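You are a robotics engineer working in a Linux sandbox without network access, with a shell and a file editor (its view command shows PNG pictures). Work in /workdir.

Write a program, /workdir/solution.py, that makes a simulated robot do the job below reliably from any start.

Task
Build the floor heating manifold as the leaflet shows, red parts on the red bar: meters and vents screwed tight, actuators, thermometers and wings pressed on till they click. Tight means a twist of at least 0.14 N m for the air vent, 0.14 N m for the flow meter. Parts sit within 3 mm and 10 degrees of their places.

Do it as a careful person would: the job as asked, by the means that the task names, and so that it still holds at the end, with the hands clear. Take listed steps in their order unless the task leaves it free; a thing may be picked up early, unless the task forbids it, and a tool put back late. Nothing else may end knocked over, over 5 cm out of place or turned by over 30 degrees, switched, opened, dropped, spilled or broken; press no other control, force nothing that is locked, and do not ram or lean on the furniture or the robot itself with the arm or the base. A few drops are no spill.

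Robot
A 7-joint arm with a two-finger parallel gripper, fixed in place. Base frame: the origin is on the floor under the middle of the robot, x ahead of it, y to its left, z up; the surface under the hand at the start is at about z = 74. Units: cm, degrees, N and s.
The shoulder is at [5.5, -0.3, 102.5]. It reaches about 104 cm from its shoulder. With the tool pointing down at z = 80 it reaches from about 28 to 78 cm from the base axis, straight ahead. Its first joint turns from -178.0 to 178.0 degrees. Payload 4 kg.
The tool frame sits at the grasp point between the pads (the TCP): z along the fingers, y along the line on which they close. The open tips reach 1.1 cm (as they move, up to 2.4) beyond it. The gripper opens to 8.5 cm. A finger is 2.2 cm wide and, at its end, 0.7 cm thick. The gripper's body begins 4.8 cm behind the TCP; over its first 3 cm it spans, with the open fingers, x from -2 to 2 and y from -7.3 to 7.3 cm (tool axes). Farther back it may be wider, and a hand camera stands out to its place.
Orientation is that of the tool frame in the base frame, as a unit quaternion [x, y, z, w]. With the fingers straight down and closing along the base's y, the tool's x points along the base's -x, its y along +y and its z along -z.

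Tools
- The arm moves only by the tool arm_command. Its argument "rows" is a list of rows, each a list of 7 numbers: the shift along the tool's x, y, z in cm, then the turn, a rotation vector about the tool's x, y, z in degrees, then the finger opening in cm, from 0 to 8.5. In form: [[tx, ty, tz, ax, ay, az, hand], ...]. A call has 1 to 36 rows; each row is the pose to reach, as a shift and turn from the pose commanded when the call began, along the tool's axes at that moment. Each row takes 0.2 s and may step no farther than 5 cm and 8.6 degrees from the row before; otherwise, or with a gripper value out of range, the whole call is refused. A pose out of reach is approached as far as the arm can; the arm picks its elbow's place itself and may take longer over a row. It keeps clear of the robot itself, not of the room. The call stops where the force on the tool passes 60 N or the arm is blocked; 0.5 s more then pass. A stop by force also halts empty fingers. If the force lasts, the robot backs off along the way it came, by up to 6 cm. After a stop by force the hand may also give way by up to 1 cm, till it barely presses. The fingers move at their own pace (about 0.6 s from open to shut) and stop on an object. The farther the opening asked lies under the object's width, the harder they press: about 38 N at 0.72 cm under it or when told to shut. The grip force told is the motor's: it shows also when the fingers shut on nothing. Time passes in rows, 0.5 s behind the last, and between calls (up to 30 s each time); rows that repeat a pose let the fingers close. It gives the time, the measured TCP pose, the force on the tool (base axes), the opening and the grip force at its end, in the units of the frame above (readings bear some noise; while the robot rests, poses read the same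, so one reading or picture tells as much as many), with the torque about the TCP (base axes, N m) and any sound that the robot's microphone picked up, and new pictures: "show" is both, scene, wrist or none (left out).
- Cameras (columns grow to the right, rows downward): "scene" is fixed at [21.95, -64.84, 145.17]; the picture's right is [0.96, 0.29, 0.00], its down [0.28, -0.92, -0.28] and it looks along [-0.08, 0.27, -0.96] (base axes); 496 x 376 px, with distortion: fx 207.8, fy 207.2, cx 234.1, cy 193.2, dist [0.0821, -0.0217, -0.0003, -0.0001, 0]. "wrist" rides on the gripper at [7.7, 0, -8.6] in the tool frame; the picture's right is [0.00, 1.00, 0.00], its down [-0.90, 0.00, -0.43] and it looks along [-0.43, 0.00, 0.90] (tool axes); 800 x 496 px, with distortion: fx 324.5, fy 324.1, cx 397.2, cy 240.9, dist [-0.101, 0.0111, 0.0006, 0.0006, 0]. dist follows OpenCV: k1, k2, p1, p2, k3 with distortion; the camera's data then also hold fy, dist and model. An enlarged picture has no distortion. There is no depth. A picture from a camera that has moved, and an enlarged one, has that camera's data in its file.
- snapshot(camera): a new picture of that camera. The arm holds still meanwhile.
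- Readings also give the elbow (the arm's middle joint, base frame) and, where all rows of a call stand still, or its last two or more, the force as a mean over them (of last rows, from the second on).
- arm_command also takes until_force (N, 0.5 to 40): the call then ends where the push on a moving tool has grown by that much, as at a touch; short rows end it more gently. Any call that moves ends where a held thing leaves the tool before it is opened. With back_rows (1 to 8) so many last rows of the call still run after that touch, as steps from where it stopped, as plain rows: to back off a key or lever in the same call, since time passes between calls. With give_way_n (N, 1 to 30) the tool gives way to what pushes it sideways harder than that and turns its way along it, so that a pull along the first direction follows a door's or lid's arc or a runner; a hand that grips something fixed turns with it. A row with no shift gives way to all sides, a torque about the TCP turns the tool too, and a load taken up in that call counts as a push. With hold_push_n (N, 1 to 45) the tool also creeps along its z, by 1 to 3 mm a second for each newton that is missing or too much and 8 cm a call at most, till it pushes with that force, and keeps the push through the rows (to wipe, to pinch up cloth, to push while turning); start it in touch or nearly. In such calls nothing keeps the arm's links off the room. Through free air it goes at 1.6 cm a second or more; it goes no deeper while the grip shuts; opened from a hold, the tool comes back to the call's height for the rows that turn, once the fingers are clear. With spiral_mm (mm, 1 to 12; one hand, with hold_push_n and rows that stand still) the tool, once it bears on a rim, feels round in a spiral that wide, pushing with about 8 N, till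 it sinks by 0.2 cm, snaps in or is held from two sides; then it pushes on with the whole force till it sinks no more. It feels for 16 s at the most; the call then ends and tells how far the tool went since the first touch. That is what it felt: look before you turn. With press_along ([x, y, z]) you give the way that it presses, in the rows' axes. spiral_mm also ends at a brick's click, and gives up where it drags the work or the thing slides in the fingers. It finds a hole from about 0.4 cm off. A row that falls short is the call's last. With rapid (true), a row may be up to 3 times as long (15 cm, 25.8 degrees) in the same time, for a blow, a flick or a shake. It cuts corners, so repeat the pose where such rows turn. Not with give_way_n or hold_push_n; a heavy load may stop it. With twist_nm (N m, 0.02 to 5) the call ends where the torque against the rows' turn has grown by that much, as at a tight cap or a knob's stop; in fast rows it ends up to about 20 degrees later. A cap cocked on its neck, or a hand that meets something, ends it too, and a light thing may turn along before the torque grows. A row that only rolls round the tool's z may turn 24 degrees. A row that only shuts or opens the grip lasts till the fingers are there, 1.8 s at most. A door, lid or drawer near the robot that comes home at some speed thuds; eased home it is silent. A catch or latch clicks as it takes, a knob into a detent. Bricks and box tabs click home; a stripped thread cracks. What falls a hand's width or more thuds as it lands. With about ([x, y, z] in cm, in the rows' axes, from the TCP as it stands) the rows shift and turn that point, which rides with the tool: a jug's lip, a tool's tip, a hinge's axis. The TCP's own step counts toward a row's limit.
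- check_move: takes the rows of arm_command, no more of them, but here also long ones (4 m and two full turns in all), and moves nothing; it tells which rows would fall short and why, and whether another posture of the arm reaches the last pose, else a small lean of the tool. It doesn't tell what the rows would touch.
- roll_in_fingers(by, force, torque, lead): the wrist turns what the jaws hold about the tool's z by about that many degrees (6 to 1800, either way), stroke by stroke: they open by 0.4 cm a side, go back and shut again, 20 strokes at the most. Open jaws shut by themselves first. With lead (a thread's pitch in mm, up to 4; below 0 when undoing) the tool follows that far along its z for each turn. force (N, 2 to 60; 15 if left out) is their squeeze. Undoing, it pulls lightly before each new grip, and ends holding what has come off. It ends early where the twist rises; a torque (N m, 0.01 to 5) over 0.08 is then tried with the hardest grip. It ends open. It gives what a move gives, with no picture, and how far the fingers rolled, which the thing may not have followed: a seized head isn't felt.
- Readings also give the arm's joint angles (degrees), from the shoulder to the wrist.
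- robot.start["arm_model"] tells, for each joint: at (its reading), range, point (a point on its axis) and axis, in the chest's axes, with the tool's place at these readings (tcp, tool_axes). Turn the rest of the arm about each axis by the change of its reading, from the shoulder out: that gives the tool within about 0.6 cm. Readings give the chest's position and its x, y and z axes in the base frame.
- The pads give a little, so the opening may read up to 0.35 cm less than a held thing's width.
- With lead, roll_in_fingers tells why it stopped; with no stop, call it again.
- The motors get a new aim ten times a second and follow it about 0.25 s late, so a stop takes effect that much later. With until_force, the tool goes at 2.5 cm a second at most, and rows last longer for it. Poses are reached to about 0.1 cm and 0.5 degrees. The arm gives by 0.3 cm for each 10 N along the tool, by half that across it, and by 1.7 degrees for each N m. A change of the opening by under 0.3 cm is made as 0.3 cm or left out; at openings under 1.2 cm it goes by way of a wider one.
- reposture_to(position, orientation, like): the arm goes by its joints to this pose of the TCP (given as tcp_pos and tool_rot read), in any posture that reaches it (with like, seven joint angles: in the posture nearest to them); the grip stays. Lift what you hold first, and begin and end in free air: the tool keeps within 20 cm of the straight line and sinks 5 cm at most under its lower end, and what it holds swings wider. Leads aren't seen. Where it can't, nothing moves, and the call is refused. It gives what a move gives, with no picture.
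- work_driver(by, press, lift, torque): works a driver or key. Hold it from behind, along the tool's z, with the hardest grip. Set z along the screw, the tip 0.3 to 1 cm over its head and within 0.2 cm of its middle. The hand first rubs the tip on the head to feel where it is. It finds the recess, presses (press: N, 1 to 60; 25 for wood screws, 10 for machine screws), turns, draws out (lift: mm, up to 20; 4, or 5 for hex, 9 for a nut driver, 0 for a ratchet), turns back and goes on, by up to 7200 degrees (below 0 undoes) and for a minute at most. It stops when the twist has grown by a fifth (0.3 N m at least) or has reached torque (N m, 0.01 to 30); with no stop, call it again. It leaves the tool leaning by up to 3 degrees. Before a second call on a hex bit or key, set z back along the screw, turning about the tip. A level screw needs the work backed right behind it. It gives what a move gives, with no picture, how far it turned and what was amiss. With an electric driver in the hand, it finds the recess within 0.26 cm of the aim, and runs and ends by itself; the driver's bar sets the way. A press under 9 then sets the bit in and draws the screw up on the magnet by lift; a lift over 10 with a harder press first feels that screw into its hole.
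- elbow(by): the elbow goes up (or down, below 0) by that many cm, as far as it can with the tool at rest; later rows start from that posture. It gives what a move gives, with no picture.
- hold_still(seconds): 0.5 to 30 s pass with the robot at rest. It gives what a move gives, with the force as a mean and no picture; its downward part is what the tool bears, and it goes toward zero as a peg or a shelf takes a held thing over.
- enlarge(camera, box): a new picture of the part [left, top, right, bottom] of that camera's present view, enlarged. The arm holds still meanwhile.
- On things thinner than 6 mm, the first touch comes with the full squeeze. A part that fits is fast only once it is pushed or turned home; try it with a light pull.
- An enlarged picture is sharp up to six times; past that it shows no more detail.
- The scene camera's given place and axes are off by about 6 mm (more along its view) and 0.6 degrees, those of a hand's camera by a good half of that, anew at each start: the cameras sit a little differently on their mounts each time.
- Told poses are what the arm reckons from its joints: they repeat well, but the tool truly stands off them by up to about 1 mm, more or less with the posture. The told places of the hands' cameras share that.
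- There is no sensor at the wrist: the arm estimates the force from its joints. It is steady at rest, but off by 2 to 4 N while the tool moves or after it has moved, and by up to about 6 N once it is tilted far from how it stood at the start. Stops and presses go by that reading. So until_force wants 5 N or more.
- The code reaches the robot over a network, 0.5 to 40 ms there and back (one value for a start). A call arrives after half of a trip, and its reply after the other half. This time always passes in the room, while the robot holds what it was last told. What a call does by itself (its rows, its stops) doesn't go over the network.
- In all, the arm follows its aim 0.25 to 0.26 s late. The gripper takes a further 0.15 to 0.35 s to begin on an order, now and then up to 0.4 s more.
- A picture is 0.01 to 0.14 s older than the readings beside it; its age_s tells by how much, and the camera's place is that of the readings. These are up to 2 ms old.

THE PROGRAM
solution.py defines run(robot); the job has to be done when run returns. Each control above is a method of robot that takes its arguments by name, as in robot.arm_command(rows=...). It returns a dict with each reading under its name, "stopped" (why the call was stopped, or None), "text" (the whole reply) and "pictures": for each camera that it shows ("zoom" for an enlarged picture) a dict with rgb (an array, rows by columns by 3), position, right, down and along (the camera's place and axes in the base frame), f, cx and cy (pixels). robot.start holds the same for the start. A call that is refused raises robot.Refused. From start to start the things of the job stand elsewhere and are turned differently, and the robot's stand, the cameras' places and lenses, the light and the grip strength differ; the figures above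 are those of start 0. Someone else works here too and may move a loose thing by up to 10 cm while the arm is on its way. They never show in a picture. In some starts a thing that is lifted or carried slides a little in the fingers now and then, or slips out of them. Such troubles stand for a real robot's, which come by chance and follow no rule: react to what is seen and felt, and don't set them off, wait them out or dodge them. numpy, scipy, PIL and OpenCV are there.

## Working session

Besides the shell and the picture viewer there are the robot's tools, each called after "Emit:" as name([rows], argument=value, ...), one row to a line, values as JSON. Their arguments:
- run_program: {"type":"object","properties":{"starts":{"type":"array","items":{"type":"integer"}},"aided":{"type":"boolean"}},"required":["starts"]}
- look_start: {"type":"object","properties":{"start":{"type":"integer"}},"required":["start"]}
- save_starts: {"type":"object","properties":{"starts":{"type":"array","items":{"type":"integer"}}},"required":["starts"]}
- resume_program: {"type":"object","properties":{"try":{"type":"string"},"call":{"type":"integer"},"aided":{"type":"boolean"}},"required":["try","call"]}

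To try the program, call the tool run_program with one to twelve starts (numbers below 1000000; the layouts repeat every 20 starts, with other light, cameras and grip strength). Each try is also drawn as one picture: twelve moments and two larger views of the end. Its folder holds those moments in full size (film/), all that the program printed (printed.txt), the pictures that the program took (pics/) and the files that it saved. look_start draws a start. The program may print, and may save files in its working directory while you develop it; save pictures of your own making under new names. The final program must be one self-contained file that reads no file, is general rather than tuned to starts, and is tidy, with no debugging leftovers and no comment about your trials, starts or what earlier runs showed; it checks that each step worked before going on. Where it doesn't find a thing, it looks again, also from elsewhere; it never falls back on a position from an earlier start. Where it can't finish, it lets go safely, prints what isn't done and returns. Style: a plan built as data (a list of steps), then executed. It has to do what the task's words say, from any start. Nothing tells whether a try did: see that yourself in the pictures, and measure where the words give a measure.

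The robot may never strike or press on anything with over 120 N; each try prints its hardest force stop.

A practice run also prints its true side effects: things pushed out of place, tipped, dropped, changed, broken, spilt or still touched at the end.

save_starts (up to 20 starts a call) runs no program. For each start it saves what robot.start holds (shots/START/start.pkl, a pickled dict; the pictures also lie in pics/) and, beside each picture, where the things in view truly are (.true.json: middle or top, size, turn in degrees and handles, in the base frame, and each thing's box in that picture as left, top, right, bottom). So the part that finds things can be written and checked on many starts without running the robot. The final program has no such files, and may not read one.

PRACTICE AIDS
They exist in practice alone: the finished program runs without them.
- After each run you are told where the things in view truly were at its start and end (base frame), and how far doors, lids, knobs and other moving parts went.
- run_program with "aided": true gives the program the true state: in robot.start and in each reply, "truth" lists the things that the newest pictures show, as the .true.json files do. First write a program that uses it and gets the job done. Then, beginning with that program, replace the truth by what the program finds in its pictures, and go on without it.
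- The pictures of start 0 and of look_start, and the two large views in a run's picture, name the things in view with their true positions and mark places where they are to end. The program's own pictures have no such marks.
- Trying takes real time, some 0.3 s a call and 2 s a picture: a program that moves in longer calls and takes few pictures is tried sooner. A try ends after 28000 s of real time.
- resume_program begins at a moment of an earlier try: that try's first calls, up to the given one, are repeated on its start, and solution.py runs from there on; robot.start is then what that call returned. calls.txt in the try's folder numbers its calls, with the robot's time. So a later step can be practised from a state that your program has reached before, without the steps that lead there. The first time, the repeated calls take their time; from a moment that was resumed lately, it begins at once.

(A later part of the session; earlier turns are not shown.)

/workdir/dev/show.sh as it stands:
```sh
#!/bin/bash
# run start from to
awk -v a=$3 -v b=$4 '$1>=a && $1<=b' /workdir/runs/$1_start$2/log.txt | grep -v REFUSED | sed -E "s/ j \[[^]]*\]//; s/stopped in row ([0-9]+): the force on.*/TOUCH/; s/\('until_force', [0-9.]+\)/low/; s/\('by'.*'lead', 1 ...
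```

```bash
cd /workdir; echo A1; dev/show.sh 017 1 733 747 170; echo A2; dev/show.sh 017 12 714 728 170
```

```text
A1
 733 1849 . arm_ [60.76, -0.8, 93.29] F [2.3, -4.3, -1.1] Tz -0.16 g 4.99
 734 1849 MANIFOLD True [0.91, 0.89] moved [-0.03 -0. 0.02] err [0.03 0.05 0.01] tilt 0/0 yaw -5/-5.0
 735 1849 SEAT (array([0. , -0. , -0.05]), 0) 1 best 0.99 0.99 err [0.04 0.1 0.02] tilt 0/0 yaw -5/-55.0
 735 1849 DONE actuator at 5 cm on the blue bar
 735 1849 STEP red thermometer at -10.5 cm on the red bar
 735 1849 PLAN red thermometer [56.26 31.77 75.98] tilt 0 -> [44.44 -9.47 80.93] tilt 0 cost 0.6 w 4.0 o 5.6 lean 0 0
 736 1852 . repo [56.25, 31.75, 84.19] F [3.2, -2.3, -0.2] Tz -0.07 g 4.99
 737 1854 . arm_ [56.25, 31.75, 84.3] F [3.4, -1.4, 0.4] Tz -0.16 g 5.61
 738 1854 CONFIRM True [0.97] moved [0.04 -0.05 0.] err [0.01 0.12 -0.02] tilt 0/2 yaw 74/74.0
 739 1854 . arm_ [56.29, 31.64, 84.28] F [2.0, -4.3, -1.4] Tz -0.13 g 5.61
 740 1858 . arm_ low [56.29, 31.69, 78.25] F [3.0, -1.4, -0.9] Tz -0.14 g 5.61
 741 1860 . arm_ [56.29, 31.69, 78.26] F [2.5, -1.3, -0.7] Tz -0.14 g 4.0
 742 1860 NOTE [0.98] moved [0. 0. 0.] [0. 0. 0.] bias [0. -0.01 -0.04] err [0.01 0.02 -0.02] tilt 0/2 yaw 74/74.0
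 743 1861 . arm_ [56.3, 31.68, 80.21] F [2.4, -0.4, -0.4] Tz -0.15 g 4.0
 744 1863 . arm_ [56.3, 31.69, 92.84] F [2.1, -0.9, -1.6] Tz -0.17 g 4.0
 744 1863 FORCED rise [56.31 31.72 90.56]
 745 1864 . arm_ [56.32, 31.69, 92.88] F [1.4, -1.3, -1.0] Tz -0.16 g 5.57 heard: thud
 746 1866 . arm_ [56.32, 31.69, 92.88] F [1.5, -1.3, -0.9] Tz -0.15 g 0.0 heard: thud, thud
 746 1866 TROUBLE in travel : the part slipped out
 747 1867 . arm_ [56.32, 31.7, 92.88] F [1.5, -1.3, -0.9] Tz -0.18 g 0.0
A2
 714 1815 . repo [72.05, -29.69, 82.88] F [0.2, 0.3, 2.1] Tz -0.05 g 5.04
 715 1816 . arm_ [72.02, -29.68, 82.99] F [0.7, 0.2, 1.6] Tz -0.09 g 5.64
 716 1816 CONFIRM True [0.99] moved [0.02 0.03 -0.] err [13.81 -26.59 -7.6] tilt 90/0 yaw -158/-62.0
 717 1820 . arm_ low [72.11, -29.57, 76.88] F [1.7, 0.7, 2.6] Tz -0.15 g 5.64
 718 1822 . arm_ [72.1, -29.54, 76.98] F [1.8, 0.8, 2.0] Tz -0.24 g 4.0
 719 1822 NOTE [0.99] moved [0. 0. 0.] [0. -0. 0.] bias [-0.02 0.09 0.02] err [13.87 -26.56 -7.6] tilt 90/0 yaw -158/-62.0
 720 1824 . arm_ [72.05, -29.63, 78.97] F [1.5, 0.5, 1.1] Tz -0.18 g 4.0
 721 1825 . arm_ [72.04, -29.67, 87.74] F [1.0, -0.6, 0.9] Tz 0.19 g 4.0
 722 1827 . arm_ [72.06, -29.68, 91.7] F [1.1, -0.4, -0.5] Tz -0.04 g 4.0
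 723 1830 . repo [70.18, -30.49, 100.65] F [1.3, -0.4, 0.3] Tz -0.18 g 4.0
 724 1833 . repo [68.27, -30.39, 99.85] F [-0.6, 0.0, 1.5] Tz 0.18 g 0.0 heard: thud stopped: the held thing left the tool; the commanded pose is now the m
 724 1833 TROUBLE in travel : the part slipped out
 725 1833 . arm_ [68.26, -30.41, 99.8] F [-0.5, -0.1, 1.5] Tz 0.18 g 0.0
 726 1835 . arm_ [68.27, -30.45, 105.8] F [-0.3, -0.6, 1.3] Tz 0.11 g 0.0 heard: thud, thud
 727 1836 . arm_ [68.27, -30.42, 105.84] F [-0.2, -0.6, 1.3] Tz 0.12 g 5.04
 727 1836 TROUBLE in travel : the arm finds no way
 728 1839 . repo [58.8, -21.13, 98.84] F [0.9, -0.3, 2.9] Tz 0.17 g 5.04
```

```bash
cd /workdir; ls; wc -l dev/src/*.py; cat dev/build.sh; cat dev/src/00_head.py dev/src/50_arm.py
```

```text
dev
pics
runs
shots
solution.py
start0
v
   120 dev/src/00_head.py
   184 dev/src/10_solid.py
   113 dev/src/20_things.py
   107 dev/src/25_plan.py
   329 dev/src/30_vision.py
   264 dev/src/35_search.py
    94 dev/src/40_kin.py
   377 dev/src/45_relief.py
   171 dev/src/50_arm.py
   480 dev/src/60_fitter.py
  2239 total
#!/bin/bash
cd /workdir; cat dev/src/*.py > solution.py
if [ "$1" != final ]; then cat dev/hooks.py >> solution.py; [ -n "$1" ] && echo "$1" >> solution.py; fi
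python -c "import solution" && wc -l solution.py; rm -rf __pycache__
"""Builds the floor heating manifold in the order of its leaflet.

The hand camera is calibrated on the manifold's bores. Parts are found by fitting solid models to
enlarged pictures. Each part is gripped in a way that also lets it be set upright on its place,
measured again in the fingers, put on by touch, then screwed or pressed home and looked at.
Units: cm, degrees, N.
"""
from collections import Counter
from contextlib import suppress
from dataclasses import dataclass, field, replace
from functools import cached_property, lru_cache
from itertools import cycle, product

import cv2
import numpy as np
from scipy.ndimage import gaussian_filter, gaussian_filter1d, maximum_filter
from scipy.optimize import least_squares
from scipy.spatial.transform import Rotation

cv2.setNumThreads(1)

EX, EY, UP = np.eye(3)


class Trouble(Exception):
    """A step did not work out; it may be tried again."""


class Refusal(Trouble):
    """The robot would not make a move."""


class Dropped(Trouble):
    """The held part has left the fingers."""


# ---------------------------------------------------------------------------------------------
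# Poses (4 x 4 matrices; all helpers also take stacks of them)
# ---------------------------------------------------------------------------------------------

def unit(v):
    v = np.asarray(v, float)
    return v / np.maximum(np.linalg.norm(v, axis=-1, keepdims=True), 1e-12)


def wrap(angle, period=360.0):
    return (angle + period / 2) % period - period / 2


def heading(v):
    v = np.asarray(v)
    return np.degrees(np.arctan2(v[..., 1], v[..., 0]))


def level(angle):
    """The horizontal unit vector with this heading."""
    return np.array([np.cos(np.radians(angle)), np.sin(np.radians(angle)), 0.0])


def angle_between(a, b):
    return np.degrees(np.arccos(np.clip((unit(a) * unit(b)).sum(-1), -1, 1)))


def shift(v):
    v = np.asarray(v, float)
    pose = np.tile(np.eye(4), v.shape[:-1] + (1, 1))
    pose[..., :3, 3] = v
    return pose


def turn(axis, angle):
    """The rotation about a unit axis through the origin."""
    a = np.radians(np.asarray(angle, float))[..., None, None]
    k = np.zeros((4, 4))
    k[:3, :3] = np.cross(np.eye(3), axis)
    return np.eye(4) + np.sin(a) * k + (1 - np.cos(a)) * (k @ k)


def make_pose(rotation, position):
    pose = shift(position)
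    pose[..., :3, :3] = rotation
    return pose


def twist(x):
    """The pose of a shift (cm) and a rotation vector (degrees)."""
    return make_pose(Rotation.from_rotvec(x[..., 3:], degrees=True).as_matrix(), x[..., :3])


def untwist(pose):
    return np.r_[pose[:3, 3], Rotation.from_matrix(pose[:3, :3]).as_rotvec(degrees=True)]


def inverse(pose):
    return np.linalg.inv(pose)


def apply(pose, points):
    return np.asarray(points, float) @ np.swapaxes(pose[..., :3, :3], -1, -2) + (
        pose[..., None, :3, 3] if pose.ndim > 2 else pose[:3, 3])


def raised(pose, height):
    return shift(height * UP) @ pose


def near(a, b, distance=0.18, angle=1.0):
    """Whether two poses, or those of two stacks, are about the same."""
    turned = np.linalg.norm((a - b)[..., :3, :3], axis=(-2, -1)) / np.sqrt(2)
    return (np.linalg.norm((a - b)[..., :3, 3], axis=-1) < distance) & (np.degrees(turned) < angle)


FLIP = turn(EY, 180)


def hand_down(facing, lean=0.0):
    """The tool pointing down, its camera on the side opposite to `facing`; it leans that way."""
    return turn(UP, facing) @ turn(EY, -lean) @ FLIP


# ---------------------------------------------------------------------------------------------
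# The arm
# ---------------------------------------------------------------------------------------------

def between(start, end, pace=4.0):
    """Poses along a straight move, no farther apart than the pace (cm) and 8 degrees."""
    motion = untwist(inverse(start) @ end)
    count = int(max(np.linalg.norm(motion[:3]) / pace, np.linalg.norm(motion[3:]) / 8)) + 1
    return list(start @ twist(np.arange(1, count + 1)[:, None] / count * motion))


class Arm:
    """The robot's moves and its hand camera. `load` is the held part, posed in the tool frame."""
    DETOURS = ((0, 0), (3, 0), (7, 0), (3, 10), (13, 0), (7, 20), (20, 0), (13, 32))

    def __init__(self, robot, room):
        self.robot, self.room, self.reply = robot, room, robot.start
        self.kinematics, self.camera = Kinematics(robot.start), robot.start["pictures"]["wrist"]
        self.lens, self.eye = inverse(self.tool) @ camera_pose(self.camera), Eye(np.eye(4))
        self.aim, self.opening, self.load, self.clicked = self.tool, self.gap, None, False

    @property
    def tool(self):
        return make_pose(Rotation.from_quat(self.reply["tool_rot"]).as_matrix(), self.reply["tcp_pos"])

    @property
    def gap(self):
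        return float(np.clip(round(self.reply["finger_gap"], 1), 0, 8.5))

    @property
    def held(self):
        """The load, posed in the base frame."""
        return replace(self.load, pose=self.tool @ self.load.pose)

    def call(self, control, aim=None, **arguments):
        """Runs a control that is meant to end at `aim`; returns why it was stopped, or None."""
        try:
            self.reply = getattr(self.robot, control)(**arguments)
        except self.robot.Refused as refusal:
            raise Refusal(f"{control} was refused: {refusal}") from refusal
        self.clicked |= any(line.startswith("heard") and ("snap" in line or "click" in line)
                            for line in self.reply["text"].splitlines())
        stopped = self.reply["stopped"]
        self.aim = aim if aim is not None and not stopped and near(self.tool, aim) else self.tool
        if self.load and (self.gap < 0.3 or "left the tool" in (stopped or "")):
            self.room.last_seen.append(self.held.centre)
            raise Dropped("the part slipped out")
        return stopped

    def follow(self, poses, **options):
        for batch in (poses[start:start + 36] for start in range(0, len(poses), 36)):
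            rows = [[*untwist(inverse(self.aim) @ pose).tolist(), self.opening] for pose in batch]
            if stopped := self.call("arm_command", batch[-1], rows=rows, **options):
                return stopped
        return None

    def move(self, goal):
        """A straight move through free air; with a load it is ready to stop at a touch."""
        wary = {"until_force": 12} if self.load else {}
        for _ in range(3):
            if near(self.aim, goal, 0.04, 0.3):
                return
            if stopped := self.follow(between(self.aim, goal), **wary):
                raise Trouble(f"a move was stopped: {stopped}")

    def rise(self, height):
        self.follow(between(self.aim, raised(self.aim, height), 2.5))

    def lower(self, goal, careful, force=6.0):
        """Comes down till it touches, slowly in the last stretch; returns the height left."""
        above = raised(goal, min(careful, self.aim[2, 3] - goal[2, 3]))
        self.follow(between(self.aim, above) + between(above, goal, max(0.12, careful / 20)),
                    until_force=force)
        return self.tool[2, 3] - goal[2, 3]

    def push(self, force, **options):
        """Pushes along the tool, then takes the push back; returns the height that it got to."""
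        before = self.reply["ft_force"][2]
        self.follow([self.aim] * 10, hold_push_n=force, **options)
        height, left = self.tool[2, 3], self.reply["ft_force"][2] - before
        if left > 5:
            self.rise(0.03 * left)
        return height

    def set_fingers(self, opening):
        self.opening = float(np.clip(opening, 0, 8.5))
        self.follow([self.aim])

    def outer_points(self):
        """Points on the hand and its load, also as that would hang after sliding a little."""
        hulls = [apply(shift(slide * UP) @ self.load.pose, self.load.shape.hull) for slide in (0, 1.5) if self.load]
        return np.vstack(hand_points(self.gap) + hulls)

    def headroom(self, poses, relief, margin):
        """How far hand and load are above what is known, and above anything lying about."""
        points = self.outer_points()
        lowest = (poses[:, 2, :3] @ points.T).min(1) + poses[:, 2, 3]
        return np.minimum(relief.headroom(poses, points, margin), lowest - self.room.table - 4.5)

    def travel(self, poses, costs=0.0, sweep=0.0, roll=None):
        """Goes by the joints, above everything, to the handiest of these poses.

        `roll` is the angle of the last joint to come nearest to.
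        """
        poses, relief = poses.reshape(-1, 4, 4), self.room.relief()
        joints, penalties = self.kinematics.postures(poses, relief, sweep=sweep)
        costs = costs + penalties + np.abs(joints - self.reply["joint angles"]).max(1) / 120
        if roll is not None:
            costs += np.abs(joints[:, 6] - roll) / 15
        for index in np.argsort(costs)[:min(np.isfinite(costs).sum(), 4)]:
            if any(self.swing(poses[index], joints[index], relief, *detour) for detour in self.DETOURS):
                return self.move(poses[index])
        raise Trouble("the arm finds no way")

    def swing(self, pose, posture, relief, lift, bow):
        """Rises and swings to above the pose if that way is free; `bow` raises its middle."""
        ends = np.array([self.aim, pose])
        heights = ends[:, 2, 3] + 2.2 - self.headroom(ends, relief, 2.5)
        ends[:, 2, 3] = np.maximum(heights + lift, ends[:, 2, 3])
        joints, margins = self.kinematics.polish(ends, [self.reply["joint angles"], posture], 12)
        share = np.linspace(0, 1, 49)[:, None]
        path = joints[0] + share * (joints[1] - joints[0]) - bow * np.sin(np.pi * share) * np.eye(7)[1]
        tools = self.kinematics.forward(path)[0]
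        if min(margins.min(), self.headroom(tools, relief, 2.0).min() - 1.2,
               self.kinematics.headroom(path, relief).min()) < 0:
            return False
        tools[-1] = ends[1]
        places = tools[:, :3, 3]
        bulge = np.linalg.norm(np.cross(places - places[0], unit(places[-1] - places[0])), axis=1).max()
        legs = 3 if bow or bulge > 24 else 2 if bulge > 10 else 1
        if ends[0, 2, 3] > self.aim[2, 3] + 0.3:
            self.rise(ends[0, 2, 3] - self.aim[2, 3])
        for index in range(48 // legs, 49, 48 // legs):
            try:
                stopped = self.call("reposture_to", tools[index], position=places[index].tolist(),
                                    orientation=Rotation.from_matrix(tools[index, :3, :3]).as_quat().tolist(),
                                    like=path[index].tolist())
            except Refusal:
                return False
            if stopped:
                raise Trouble(f"a swing was stopped: {stopped}")
        return True

    def photo(self, box):
        picture = self.robot.enlarge(camera="wrist", box=[int(edge) for edge in box])["pictures"]["zoom"]
        return View(picture, self.eye, Body(finger_shape(self.gap), self.tool))

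    def close_up(self, point, radius):
        """A picture that shows this much around a point."""
        seen = apply(inverse(self.tool @ self.lens), point)
        flat, focal = seen[:2] / max(seen[2], 1), self.camera["f"]
        size = np.array(self.camera["rgb"].shape[1::-1])
        middle = [self.camera["cx"], self.camera["cy"]] + focal * flat / (1 - self.camera["dist"][0] * flat @ flat)
        half = size * np.clip(focal * radius / max(seen[2], 1) / size[1], 0.09, 0.5)
        middle = np.clip(middle, half, size - half)
        return self.photo([*(middle - half), *(middle + half)])

    def look(self, point, distance, elevation, azimuth, roll=None):
        """A picture of a point from about this side of it, or None if the arm cannot get there."""
        tries = np.array(list(product((0, 20, -20, 40, -40), (0, 12), range(0, 360, 30))))
        aims = (shift(point) @ turn(UP, azimuth + tries[:, 0]) @ turn(EY, np.maximum(90 - elevation - tries[:, 1], 0))
                @ shift(distance * UP) @ FLIP @ turn(UP, tries[:, 2]) @ turn(EX, -16.5))
        poses = aims @ inverse(self.lens)
        free = self.headroom(poses, self.room.relief(), 2.5) > 2.2
        try:
            self.travel(poses[free], (np.abs(tries[:, :2]) @ [0.05, 0.12])[free], roll=roll)
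        except Trouble:
            return None
        return self.photo([165, 0, 635, 290])
```

```bash
cd /workdir; sed -n 1,420p dev/src/60_fitter.py
```

```text
# ---------------------------------------------------------------------------------------------
# Finding things
# ---------------------------------------------------------------------------------------------

TABLE, NEEDLE = 74.0, 145.0


def read_dial(part, views):
    """Turns a thermometer's model about its axis, so that its needle lies on the one seen."""
    angles = np.arange(0, 360, 2)
    needle = np.linspace(0.4, 1.2, 9)[:, None] * EX + (part.kind.length + 0.03) * UP
    points, score = apply(part.pose @ turn(UP, angles), needle), np.zeros(len(angles))
    for view in views:
        if angle_between(view.origin - part.centre, part.pose[:3, 2]) < 65:
            u, v, _ = view.balanced()
            score += view.read(u - v if part.kind.colour == RED else -u - v, view.project(points)).mean(1)
    if score.any():
        part.pose = part.pose @ turn(UP, angles[gaussian_filter1d(score, 1.5, mode="wrap").argmax()] - NEEDLE)


class Scout:
    """Keeps the knowledge of the room up to date."""

    def __init__(self, arm, room, steps):
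        self.arm, self.room, self.steps = arm, room, steps
        self.askew, self.load_seen = cycle((0, 0, 25, -25, 45, -45)), None

    def look_round(self, point, distance, elevation):
        """Views of a point from three sides, which differ from call to call."""
        first = heading(point) + next(self.askew)
        views = [self.arm.look(point, distance, elevation, first + side) for side in (70, 180, 290)]
        return [view for view in views if view]

    def pan(self, height, reach):
        views, side = [], np.sign(self.arm.tool[1, 3]) or 1
        for azimuth in side * np.array([75, 37, 0, -37, -75]):
            place = self.arm.kinematics.shoulder * [1, 1, 0] + reach * level(azimuth) + height * UP
            with suppress(Trouble):
                self.arm.travel(shift(place) @ hand_down(azimuth + 180, -28))
                views.append(self.arm.photo([0, 0, *self.arm.camera["rgb"].shape[1::-1]]))
        self.arm.eye.tint = table_tint(views)
        return views

    def get_bearings(self):
        """Finds the big things, calibrates the camera on the manifold and lists the parts."""
        room, views = self.room, []
        for height, reach in ((113, 42), (118, 50), (113, 34)):
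            views += self.pan(height, reach)
            room.manifold = find_manifold(views, room.table)
            room.leaflet = room.manifold and find_leaflet(views, room.manifold)
            if room.leaflet:
                break
        else:
            raise Trouble("the manifold or its leaflet is not to be seen")
        self.calibrate(views)
        fit(views, [room.leaflet], [room.manifold], LEVEL, (2, 1), step=2)
        room.rag = find_rag(views, room.solids(), room.table)
        for colour in NAMES:
            room.trays[colour] = find_tray(views, colour, room.solids(), room.manifold.centre, 48, room.table)[0]
        for colour, tray in list(room.trays.items()):
            self.survey(tray.centre, 25, colour)

    def calibrate(self, wide_views):
        arm, room = self.arm, self.room
        top = room.manifold.centre + 4 * UP
        views = [view for view in wide_views if view.shows(room.manifold.centre, 40)]
        for distance, elevation, side, roll in ((31, 58, 90, 0), (26, 86, 180, 130), (33, 72, 180, 0),
                                                (26, 80, 180, -130), (31, 58, 270, -60)):
            views += filter(None, [arm.look(top, distance, elevation, heading(top) + side, roll)])
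        if calibrate(views, room.manifold, room.table, 0.15) < 0.6:
            raise Trouble("the camera cannot be calibrated")
        room.table = self.feel_table()
        room.manifold.pose[2, 3] = room.table
        calibrate(views, room.manifold, room.table, 0.01)
        room.leaflet.pose[2, 3] = room.manifold.pose[2, 3] = room.table

    def feel_table(self):
        """The table's height, from a touch on the rim of a port."""
        arm, manifold = self.arm, self.room.manifold
        rims = manifold.pose @ shift([0, -BAR, PORT_TOP + tip_reach(1.2)]) @ hand_down(np.arange(0, 360, 90))
        arm.set_fingers(1.2)
        arm.travel(raised(rims, 3))
        left = arm.lower(raised(arm.aim, -3.6), 1.2)
        arm.rise(4)
        arm.set_fingers(8.5)
        return manifold.pose[2, 3] + (left - 0.64 if 0.1 < left < 1.1 else 0)

    def survey(self, centre, half, tray=None, sought=None):
        """Finds the loose parts round a place anew.

        A tray's colour limits it to that tray's set. A part of the `sought` kind is looked for
        even if all of that kind seem to be known.
        """
        room, centre = self.room, np.r_[centre[:2], self.room.table + 1]
        views = self.look_round(centre, 22 + 0.85 * half, 60)
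        if len(views) < 2:
            return
        for colour, known in room.trays.items():
            if np.linalg.norm(known.centre - centre) < 12:
                body, strength = find_tray(views, colour, [room.manifold, room.leaflet], known.centre, 12, room.table)
                room.trays[colour] = body if strength > 0.35 else known
        room.loose = [part for part in room.loose if np.abs(part.centre - centre).max() > half - 2
                      or sum(view.shows(part.centre, 25) for view in views) < 2]
        wanted = Counter(step.kind for step in self.steps if step.tray == tray) or self.missing()
        if sought:
            wanted |= Counter([sought])
        found = find_parts(views, wanted, room.solids(), centre, half, room.table)
        for part in found:
            if part.kind in THERMOMETERS.values():
                read_dial(part, views)
        room.loose += found

    def missing(self):
        """How many parts of each kind are neither on their seats nor known to lie about."""
        return (Counter(step.kind for step in self.steps if step.part is None)
                - Counter(part.kind for part in self.room.loose))

    def haunts(self, step):
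        """Where to look for a part for this step, and how widely; likely places come first."""
        room = self.room
        homes = [room.trays[step.tray].centre, room.manifold.centre, room.trays[RED + BLUE - step.tray].centre]
        around = [home + 20 * level(heading(home) + side) for home in homes for side in (0, 90, 180, 270)]
        for places in (homes + around, homes):
            yield from [(part.centre, 12) for part in room.loose if part.kind is step.kind]
            yield from [(place, 20) for place in places if np.hypot(*place[:2]) > 25]

    def confirm(self, part):
        """Measures a part again from where the hand is; returns whether it is still there."""
        view, others = self.arm.close_up(part.centre, part.shape.radius + 2.5), self.room.solids(without=part)
        flat = min(angle_between(up, part.pose[2, :3]) for up in rest_ups(part.kind, part.pose[2, :3])) < 1
        spread = [0.4, 0.4, 0.01, 0.05, 0.05, 6] if flat else [0.4, 0.4, 0.1, 3, 3, 6]
        for wide in (False, True):
            guess, votes = replace(part), votes_without([view], others, 0.05)
            if wide:
                settle([view], votes, guess, [1.2, 1.2, 0, 0, 0, 15], 0.2)
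            share = fit([view], [guess], others, spread, (0.4, 0.2, 0.1), step=0.15)
            got, most = support([view], votes, guess.shape, guess.pose, 0.15)
            if share > 0.55 and got[0] > (0.1 if share < 0.8 else -0.25) * most[0]:
                part.pose = guess.pose
                if part.kind in THERMOMETERS.values():
                    read_dial(part, [view])
                return True
        return False

    def fit_load(self, view, pose, spread):
        """Fits the held part from this pose on; returns the matched share and its pose."""
        guess = Body(self.arm.load.shape, pose)
        share = fit([view], [guess], self.room.solids(), spread, (0.25, 0.12, 0.08), self.arm.tool[:3, :3], 0.1)
        return share, guess.pose

    def note_load(self):
        """Notes how the part shows in the fingers before it is lifted."""
        arm, held = self.arm, self.arm.held
        view = arm.close_up(held.centre, held.shape.radius + 1.5)
        share, pose = self.fit_load(view, held.pose, [0.15, 0.15, 0.15, 1, 1, 1])
        self.load_seen = share, inverse(arm.tool) @ pose

    def check_load(self):
        """Looks whether the part has slid in the fingers, and takes that into account."""
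        arm, held, (before, seen) = self.arm, self.arm.held, self.load_seen
        view, noted = arm.close_up(held.centre, held.shape.radius + 1.5), arm.tool @ seen
        kept = self.fit_load(view, noted, [0.03, 0.03, 0.03, 0.3, 0.3, 0.3])[0]
        if kept > before - 0.15:
            return
        pads = arm.tool @ shift((tip_reach(arm.gap) - 0.5) * UP)
        ratings = []
        for slide, pivot in product(np.arange(0, 2.5, 0.3), (0, 8, -8, 16, -16)):
            guess = raised(pads @ turn(EY, pivot) @ inverse(pads) @ noted, -slide)
            share, pose = self.fit_load(view, guess, [0.1, 0.02, 0.1, 0.5, 4, 0.5])
            ratings.append((share - 0.03 * slide - 0.004 * abs(pivot), pose))
        share, pose = max(ratings, key=lambda rating: rating[0])
        if share > max(kept + 0.15, before - 0.3):
            arm.load.pose = inverse(arm.tool) @ pose @ inverse(noted) @ held.pose
            self.load_seen = share, inverse(arm.tool) @ pose

    def measure_manifold(self, point):
        """Measures the manifold again near a point; returns whether it is still about there."""
        arm, room, ratings = self.arm, self.room, []
        view, held = arm.close_up(point, 6.5), [arm.held] if arm.load else []
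        for doubt in (0, 0.8):
            guess = replace(room.manifold)
            if doubt:
                settle([view], votes_without([view], room.mounted + held, 0.3), guess, [doubt, doubt, 0, 0, 0, 2], 0.25)
            motion = guess.pose @ inverse(room.manifold.pose)
            others = [Body(part.shape, motion @ part.pose) for part in room.mounted] + held
            share = fit([view], [guess], others, [0.5, 0.5, 0.005, 0.01, 0.01, 1], (0.5, 0.2, 0.1))
            ratings.append((share, share, guess))
        if best := best_rated(ratings, 0.55):
            room.move_manifold(best.pose)
        return best is not None

    def find_manifold_again(self):
        room = self.room
        views = self.look_round(room.manifold.centre, 42, 65)
        votes = [view.votes for view in views]
        attitudes = [turn(UP, heading(room.manifold.pose[:3, 0]) + yaw) for yaw in range(-45, 46, 5)]
        places = ground_grid(room.manifold.pose[:3, 3], 13, 0.8, room.table).reshape(-1, 3)
        manifold = best_rated([rate_upright(views, votes, guess, [], 0.6)
                               for guess in scan(views, votes, MANIFOLD, attitudes, places, 0.8, 4, 2)], 0.35)
        if manifold is None:
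            raise Trouble("the manifold is not to be seen")
        room.move_manifold(manifold.pose)

    def find_on_seat(self, step):
        """The step's part as it stands on its seat, posed in the seat's frame, or None."""
        part, pose = step.part, None
        if self.measure_manifold(part.centre):
            pose = self.fit_on_seat(step, [self.arm.close_up(part.centre, part.shape.radius + 1.5)], 0.6)
        else:
            self.find_manifold_again()
        if pose is None:
            views = self.look_round(part.centre, 24, 55)
            fit(views, [guess := replace(self.room.manifold)], self.room.mounted, LEVEL)
            self.room.move_manifold(guess.pose)
            pose = self.fit_on_seat(step, views, 0.5)
        return pose

    def fit_on_seat(self, step, views, least):
        others, ratings = self.room.solids(without=step.part), []
        for play in ([0.03, 0.03, 0.3, 0.3, 0.3, 3], [0.2, 0.2, 0.3, 4, 4, 3]):
            for height in np.arange(0, step.entry - step.home + 0.4, 0.35):
                guess = Body(step.part.shape, raised(step.part.pose, height))
                share = fit(views, [guess], others, play, (0.25, 0.1), step=0.1)
                ratings.append((share - play[0], share, guess))
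            if best_rated(ratings, 0.8):
                break
        best = best_rated(ratings, least)
        return best and inverse(step.seat(self.room.manifold)) @ best.pose


# ---------------------------------------------------------------------------------------------
# Doing the steps
# ---------------------------------------------------------------------------------------------

class Fitter:
    """Carries out the steps."""
    ATTEMPTS, TORQUE, LEAD = 24, 0.22, 1.2

    def __init__(self, robot, steps):
        self.room = Room(TABLE)
        self.arm = Arm(robot, self.room)
        self.scout = Scout(self.arm, self.room, steps)
        self.first_gap = 0.0

    def carry_out(self, step):
        """Fetches and fixes one part, starting over where something goes wrong."""
        trouble = Trouble("the part cannot be brought upright")
        for _ in range(self.ATTEMPTS):
            try:
                if step.part is not None:
                    return self.make_fast(step)
                move = self.plan(step)
                if move is None:
                    trouble = Trouble("no such part is to be found where it can be gripped")
                    break
                self.advance(step, move)
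            except Trouble as error:
                trouble = error
                self.let_go()
        raise trouble

    def plan(self, step):
        """The best next move for a part of the step's kind, looked for till there is one, or None."""
        while self.room.last_seen:
            place = self.room.last_seen.pop()
            if self.scout.missing()[step.kind]:
                self.scout.survey(place, 18)
                self.room.last_seen = [other for other in self.room.last_seen if np.hypot(*(other - place)[:2]) > 6]
        for place, half in self.scout.haunts(step):
            moves = []
            for part in sorted(self.room.loose, key=lambda part: part.tilt):
                if part.kind is step.kind and (part.tilt < 8 or all(move.cost > 20 for move in moves)):
                    moves += filter(None, [Planner(self.arm.kinematics, self.room, part).next_move(step)])
            if moves:
                return min(moves, key=lambda move: move.cost)
            self.scout.survey(place, half, sought=step.kind)
        return None

    def advance(self, step, move):
        """Makes one move: the part is laid aside, turned upright or put on its seat."""
        if self.pick(move):
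            step.moves += 1
            if move.goal[2, 3] > self.room.table + 5:
                self.put_on(step, move)
            else:
                self.set_down(move)

    def pick(self, move):
        """Grips the part and lifts it; returns False if it lies otherwise than was planned for."""
        arm, part, grasp = self.arm, move.part, move.grasp
        planned = part.pose
        arm.travel(raised(part.pose @ grasp.pose, HOVER))
        arm.set_fingers(grasp.opening)
        if not self.scout.confirm(part):
            self.room.failed_grips.append(part.pose @ grasp.pose)
            self.room.loose.remove(part)
            self.room.last_seen.append(part.centre)
            raise Trouble("the part is not where it was")
        change = untwist(inverse(planned) @ part.pose)
        if np.linalg.norm(change[:3]) > 0.6 or np.linalg.norm(change[3:]) > 8:
            return False
        goal = part.pose @ grasp.pose
        arm.move(raised(goal, HOVER))
        self.room.failed_grips.append(goal)
        self.room.loose.remove(part)
        self.room.last_seen.append(part.centre)
        if arm.lower(goal, 0.6, 7) > 0.3:
            raise Trouble("the fingers met something on the way to the part")
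        arm.set_fingers(0)
        if abs(arm.gap - grasp.width) > 0.7:
            arm.set_fingers(grasp.opening)
            raise Trouble("the fingers missed the part")
        self.room.failed_grips.pop()
        held = inverse(arm.tool) @ part.pose
        held[1, 3] = inverse(grasp.pose)[1, 3]
        arm.load, self.first_gap = Part(part.shape, held, part.kind), arm.gap
        self.scout.note_load()
        arm.rise(2)
        return True

    def carry(self, pose, sweep=0.0):
        """Brings the held part to a pose of the tool, and checks there how it is held."""
        self.arm.travel(pose, sweep=sweep)
        self.scout.check_load()

    def release(self):
        """Opens the fingers; returns the part as it was held."""
        part, self.arm.load = self.arm.held, None
        self.room.last_seen.append(part.centre)
        self.arm.set_fingers(max(self.arm.gap, self.first_gap) + RELEASE)
        return part

    def set_down(self, move):
        arm, room = self.arm, self.room
        goal = move.goal @ move.grasp.pose
        self.carry(raised(goal, 4))
        if angle_between(move.goal[:3, 2], UP) < 1:
            goal = move.goal @ inverse(arm.load.pose)
        arm.move(raised(goal, 3.5))
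        arm.lower(raised(goal, -0.8), 1.6)
        part = self.release()
        arm.rise(HOVER)
        part = let_down(rested(part, nearest_rest(part), room.table), room.solids(), room.table)
        if part.tilt < 1 or self.scout.confirm(part):
            room.loose.append(part)

    def put_on(self, step, move):
        """Sets the held part on its seat and lets go of it; one that drops there may have gone on."""
        arm, room = self.arm, self.room
        hold = inverse(step.seat(room.manifold)) @ move.goal
        step.hand, arm.clicked = hold @ move.grasp.pose, False
        try:
            self.seat_load(step, hold)
            self.release()
        except Dropped:
            if np.linalg.norm((arm.tool - step.seat(room.manifold))[:2, 3]) > 1.5:
                raise
            self.let_go()
        step.part = Part(step.kind.shape, step.seat(room.manifold) @ hold, step.kind)
        step.fast = arm.clicked or step.fixing in ("lay", "push")
        room.mounted.append(step.part)

    def seat_load(self, step, hold):
        """Lines the held part up over its seat, lowers it by touch and pushes it on."""
        arm, room, depth = self.arm, self.room, step.entry - step.home
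        for _ in range(3):
            self.carry(raised(step.seat(room.manifold) @ step.hand, depth + 4), step.sweep)
            if self.scout.measure_manifold(step.seat(room.manifold)[:3, 3] + depth * UP):
                break
            self.scout.find_manifold_again()
        home = step.seat(room.manifold) @ hold @ inverse(arm.load.pose)
        planned = step.seat(room.manifold) @ step.hand
        if abs(arm.gap - self.first_gap) > 0.4 or not near(home, planned, 9, 6):
            raise Trouble("the part has shifted in the fingers")
        arm.move(raised(home, depth + 2))
        beyond = 0.1 + max(home[2, 3] - planned[2, 3], 0)
        left = arm.lower(raised(home, -beyond), depth + beyond + 0.5) - beyond
        if left > depth - step.slack:
            arm.push(8, spiral_mm=3)
        if step.fixing in ("push", "click") and not arm.clicked:
            arm.push(33)

    def make_fast(self, step):
        """Looks at the part on its seat, and screws or presses it till it is felt and seen to be home."""
        arm, room = self.arm, self.room
        for attempt in range(4):
            self.go_over(step, step.hand, step.kind.length + 2)
            pose = self.scout.find_on_seat(step)
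            locked = step.fast and step.fixing in ("screw", "click")
            seen_home = pose is not None and pose[2, 3] < 0.3
            if step.fast and seen_home or locked and (pose is None or attempt > 1):
                return
            if pose is None or not locked and not self.has_entered(step, pose):
                room.mounted.remove(step.part)
                if pose is not None:
                    room.loose.append(replace(step.part, pose=step.seat(room.manifold) @ pose))
                step.part = None
                raise Trouble("the part is not on its seat")
            step.fast = self.screw(step) if step.fixing == "screw" else self.press(step)
        raise Trouble("the part does not go home")

    @staticmethod
    def has_entered(step, pose):
        return np.linalg.norm(pose[:2, 3]) < 0.35 and angle_between(pose[:3, 2], UP) < 8

    def go_over(self, step, hand, height):
        """Brings the tool to a pose in the seat's frame, this much higher."""
        arm = self.arm
        goal = raised(step.seat(self.room.manifold) @ hand, height)
        miss = untwist(inverse(arm.aim) @ goal)
        if np.linalg.norm(miss[:2]) > 1.2 or np.linalg.norm(miss[3:5]) > 7:
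            arm.travel(raised(step.seat(self.room.manifold) @ step.hand, step.kind.length + 2), sweep=step.sweep)
        arm.move(goal)

    def screw(self, step):
        """Turns the part, stroke by stroke, till it is tight; returns whether it got so."""
        arm = self.arm
        self.go_over(step, step.hand, step.kind.length + 2)
        arm.set_fingers(step.kind.grip.width + ROLL_RELEASE)
        if arm.lower(raised(step.seat(self.room.manifold) @ step.hand, 0.5), 0.3, 7) > 0.3:
```

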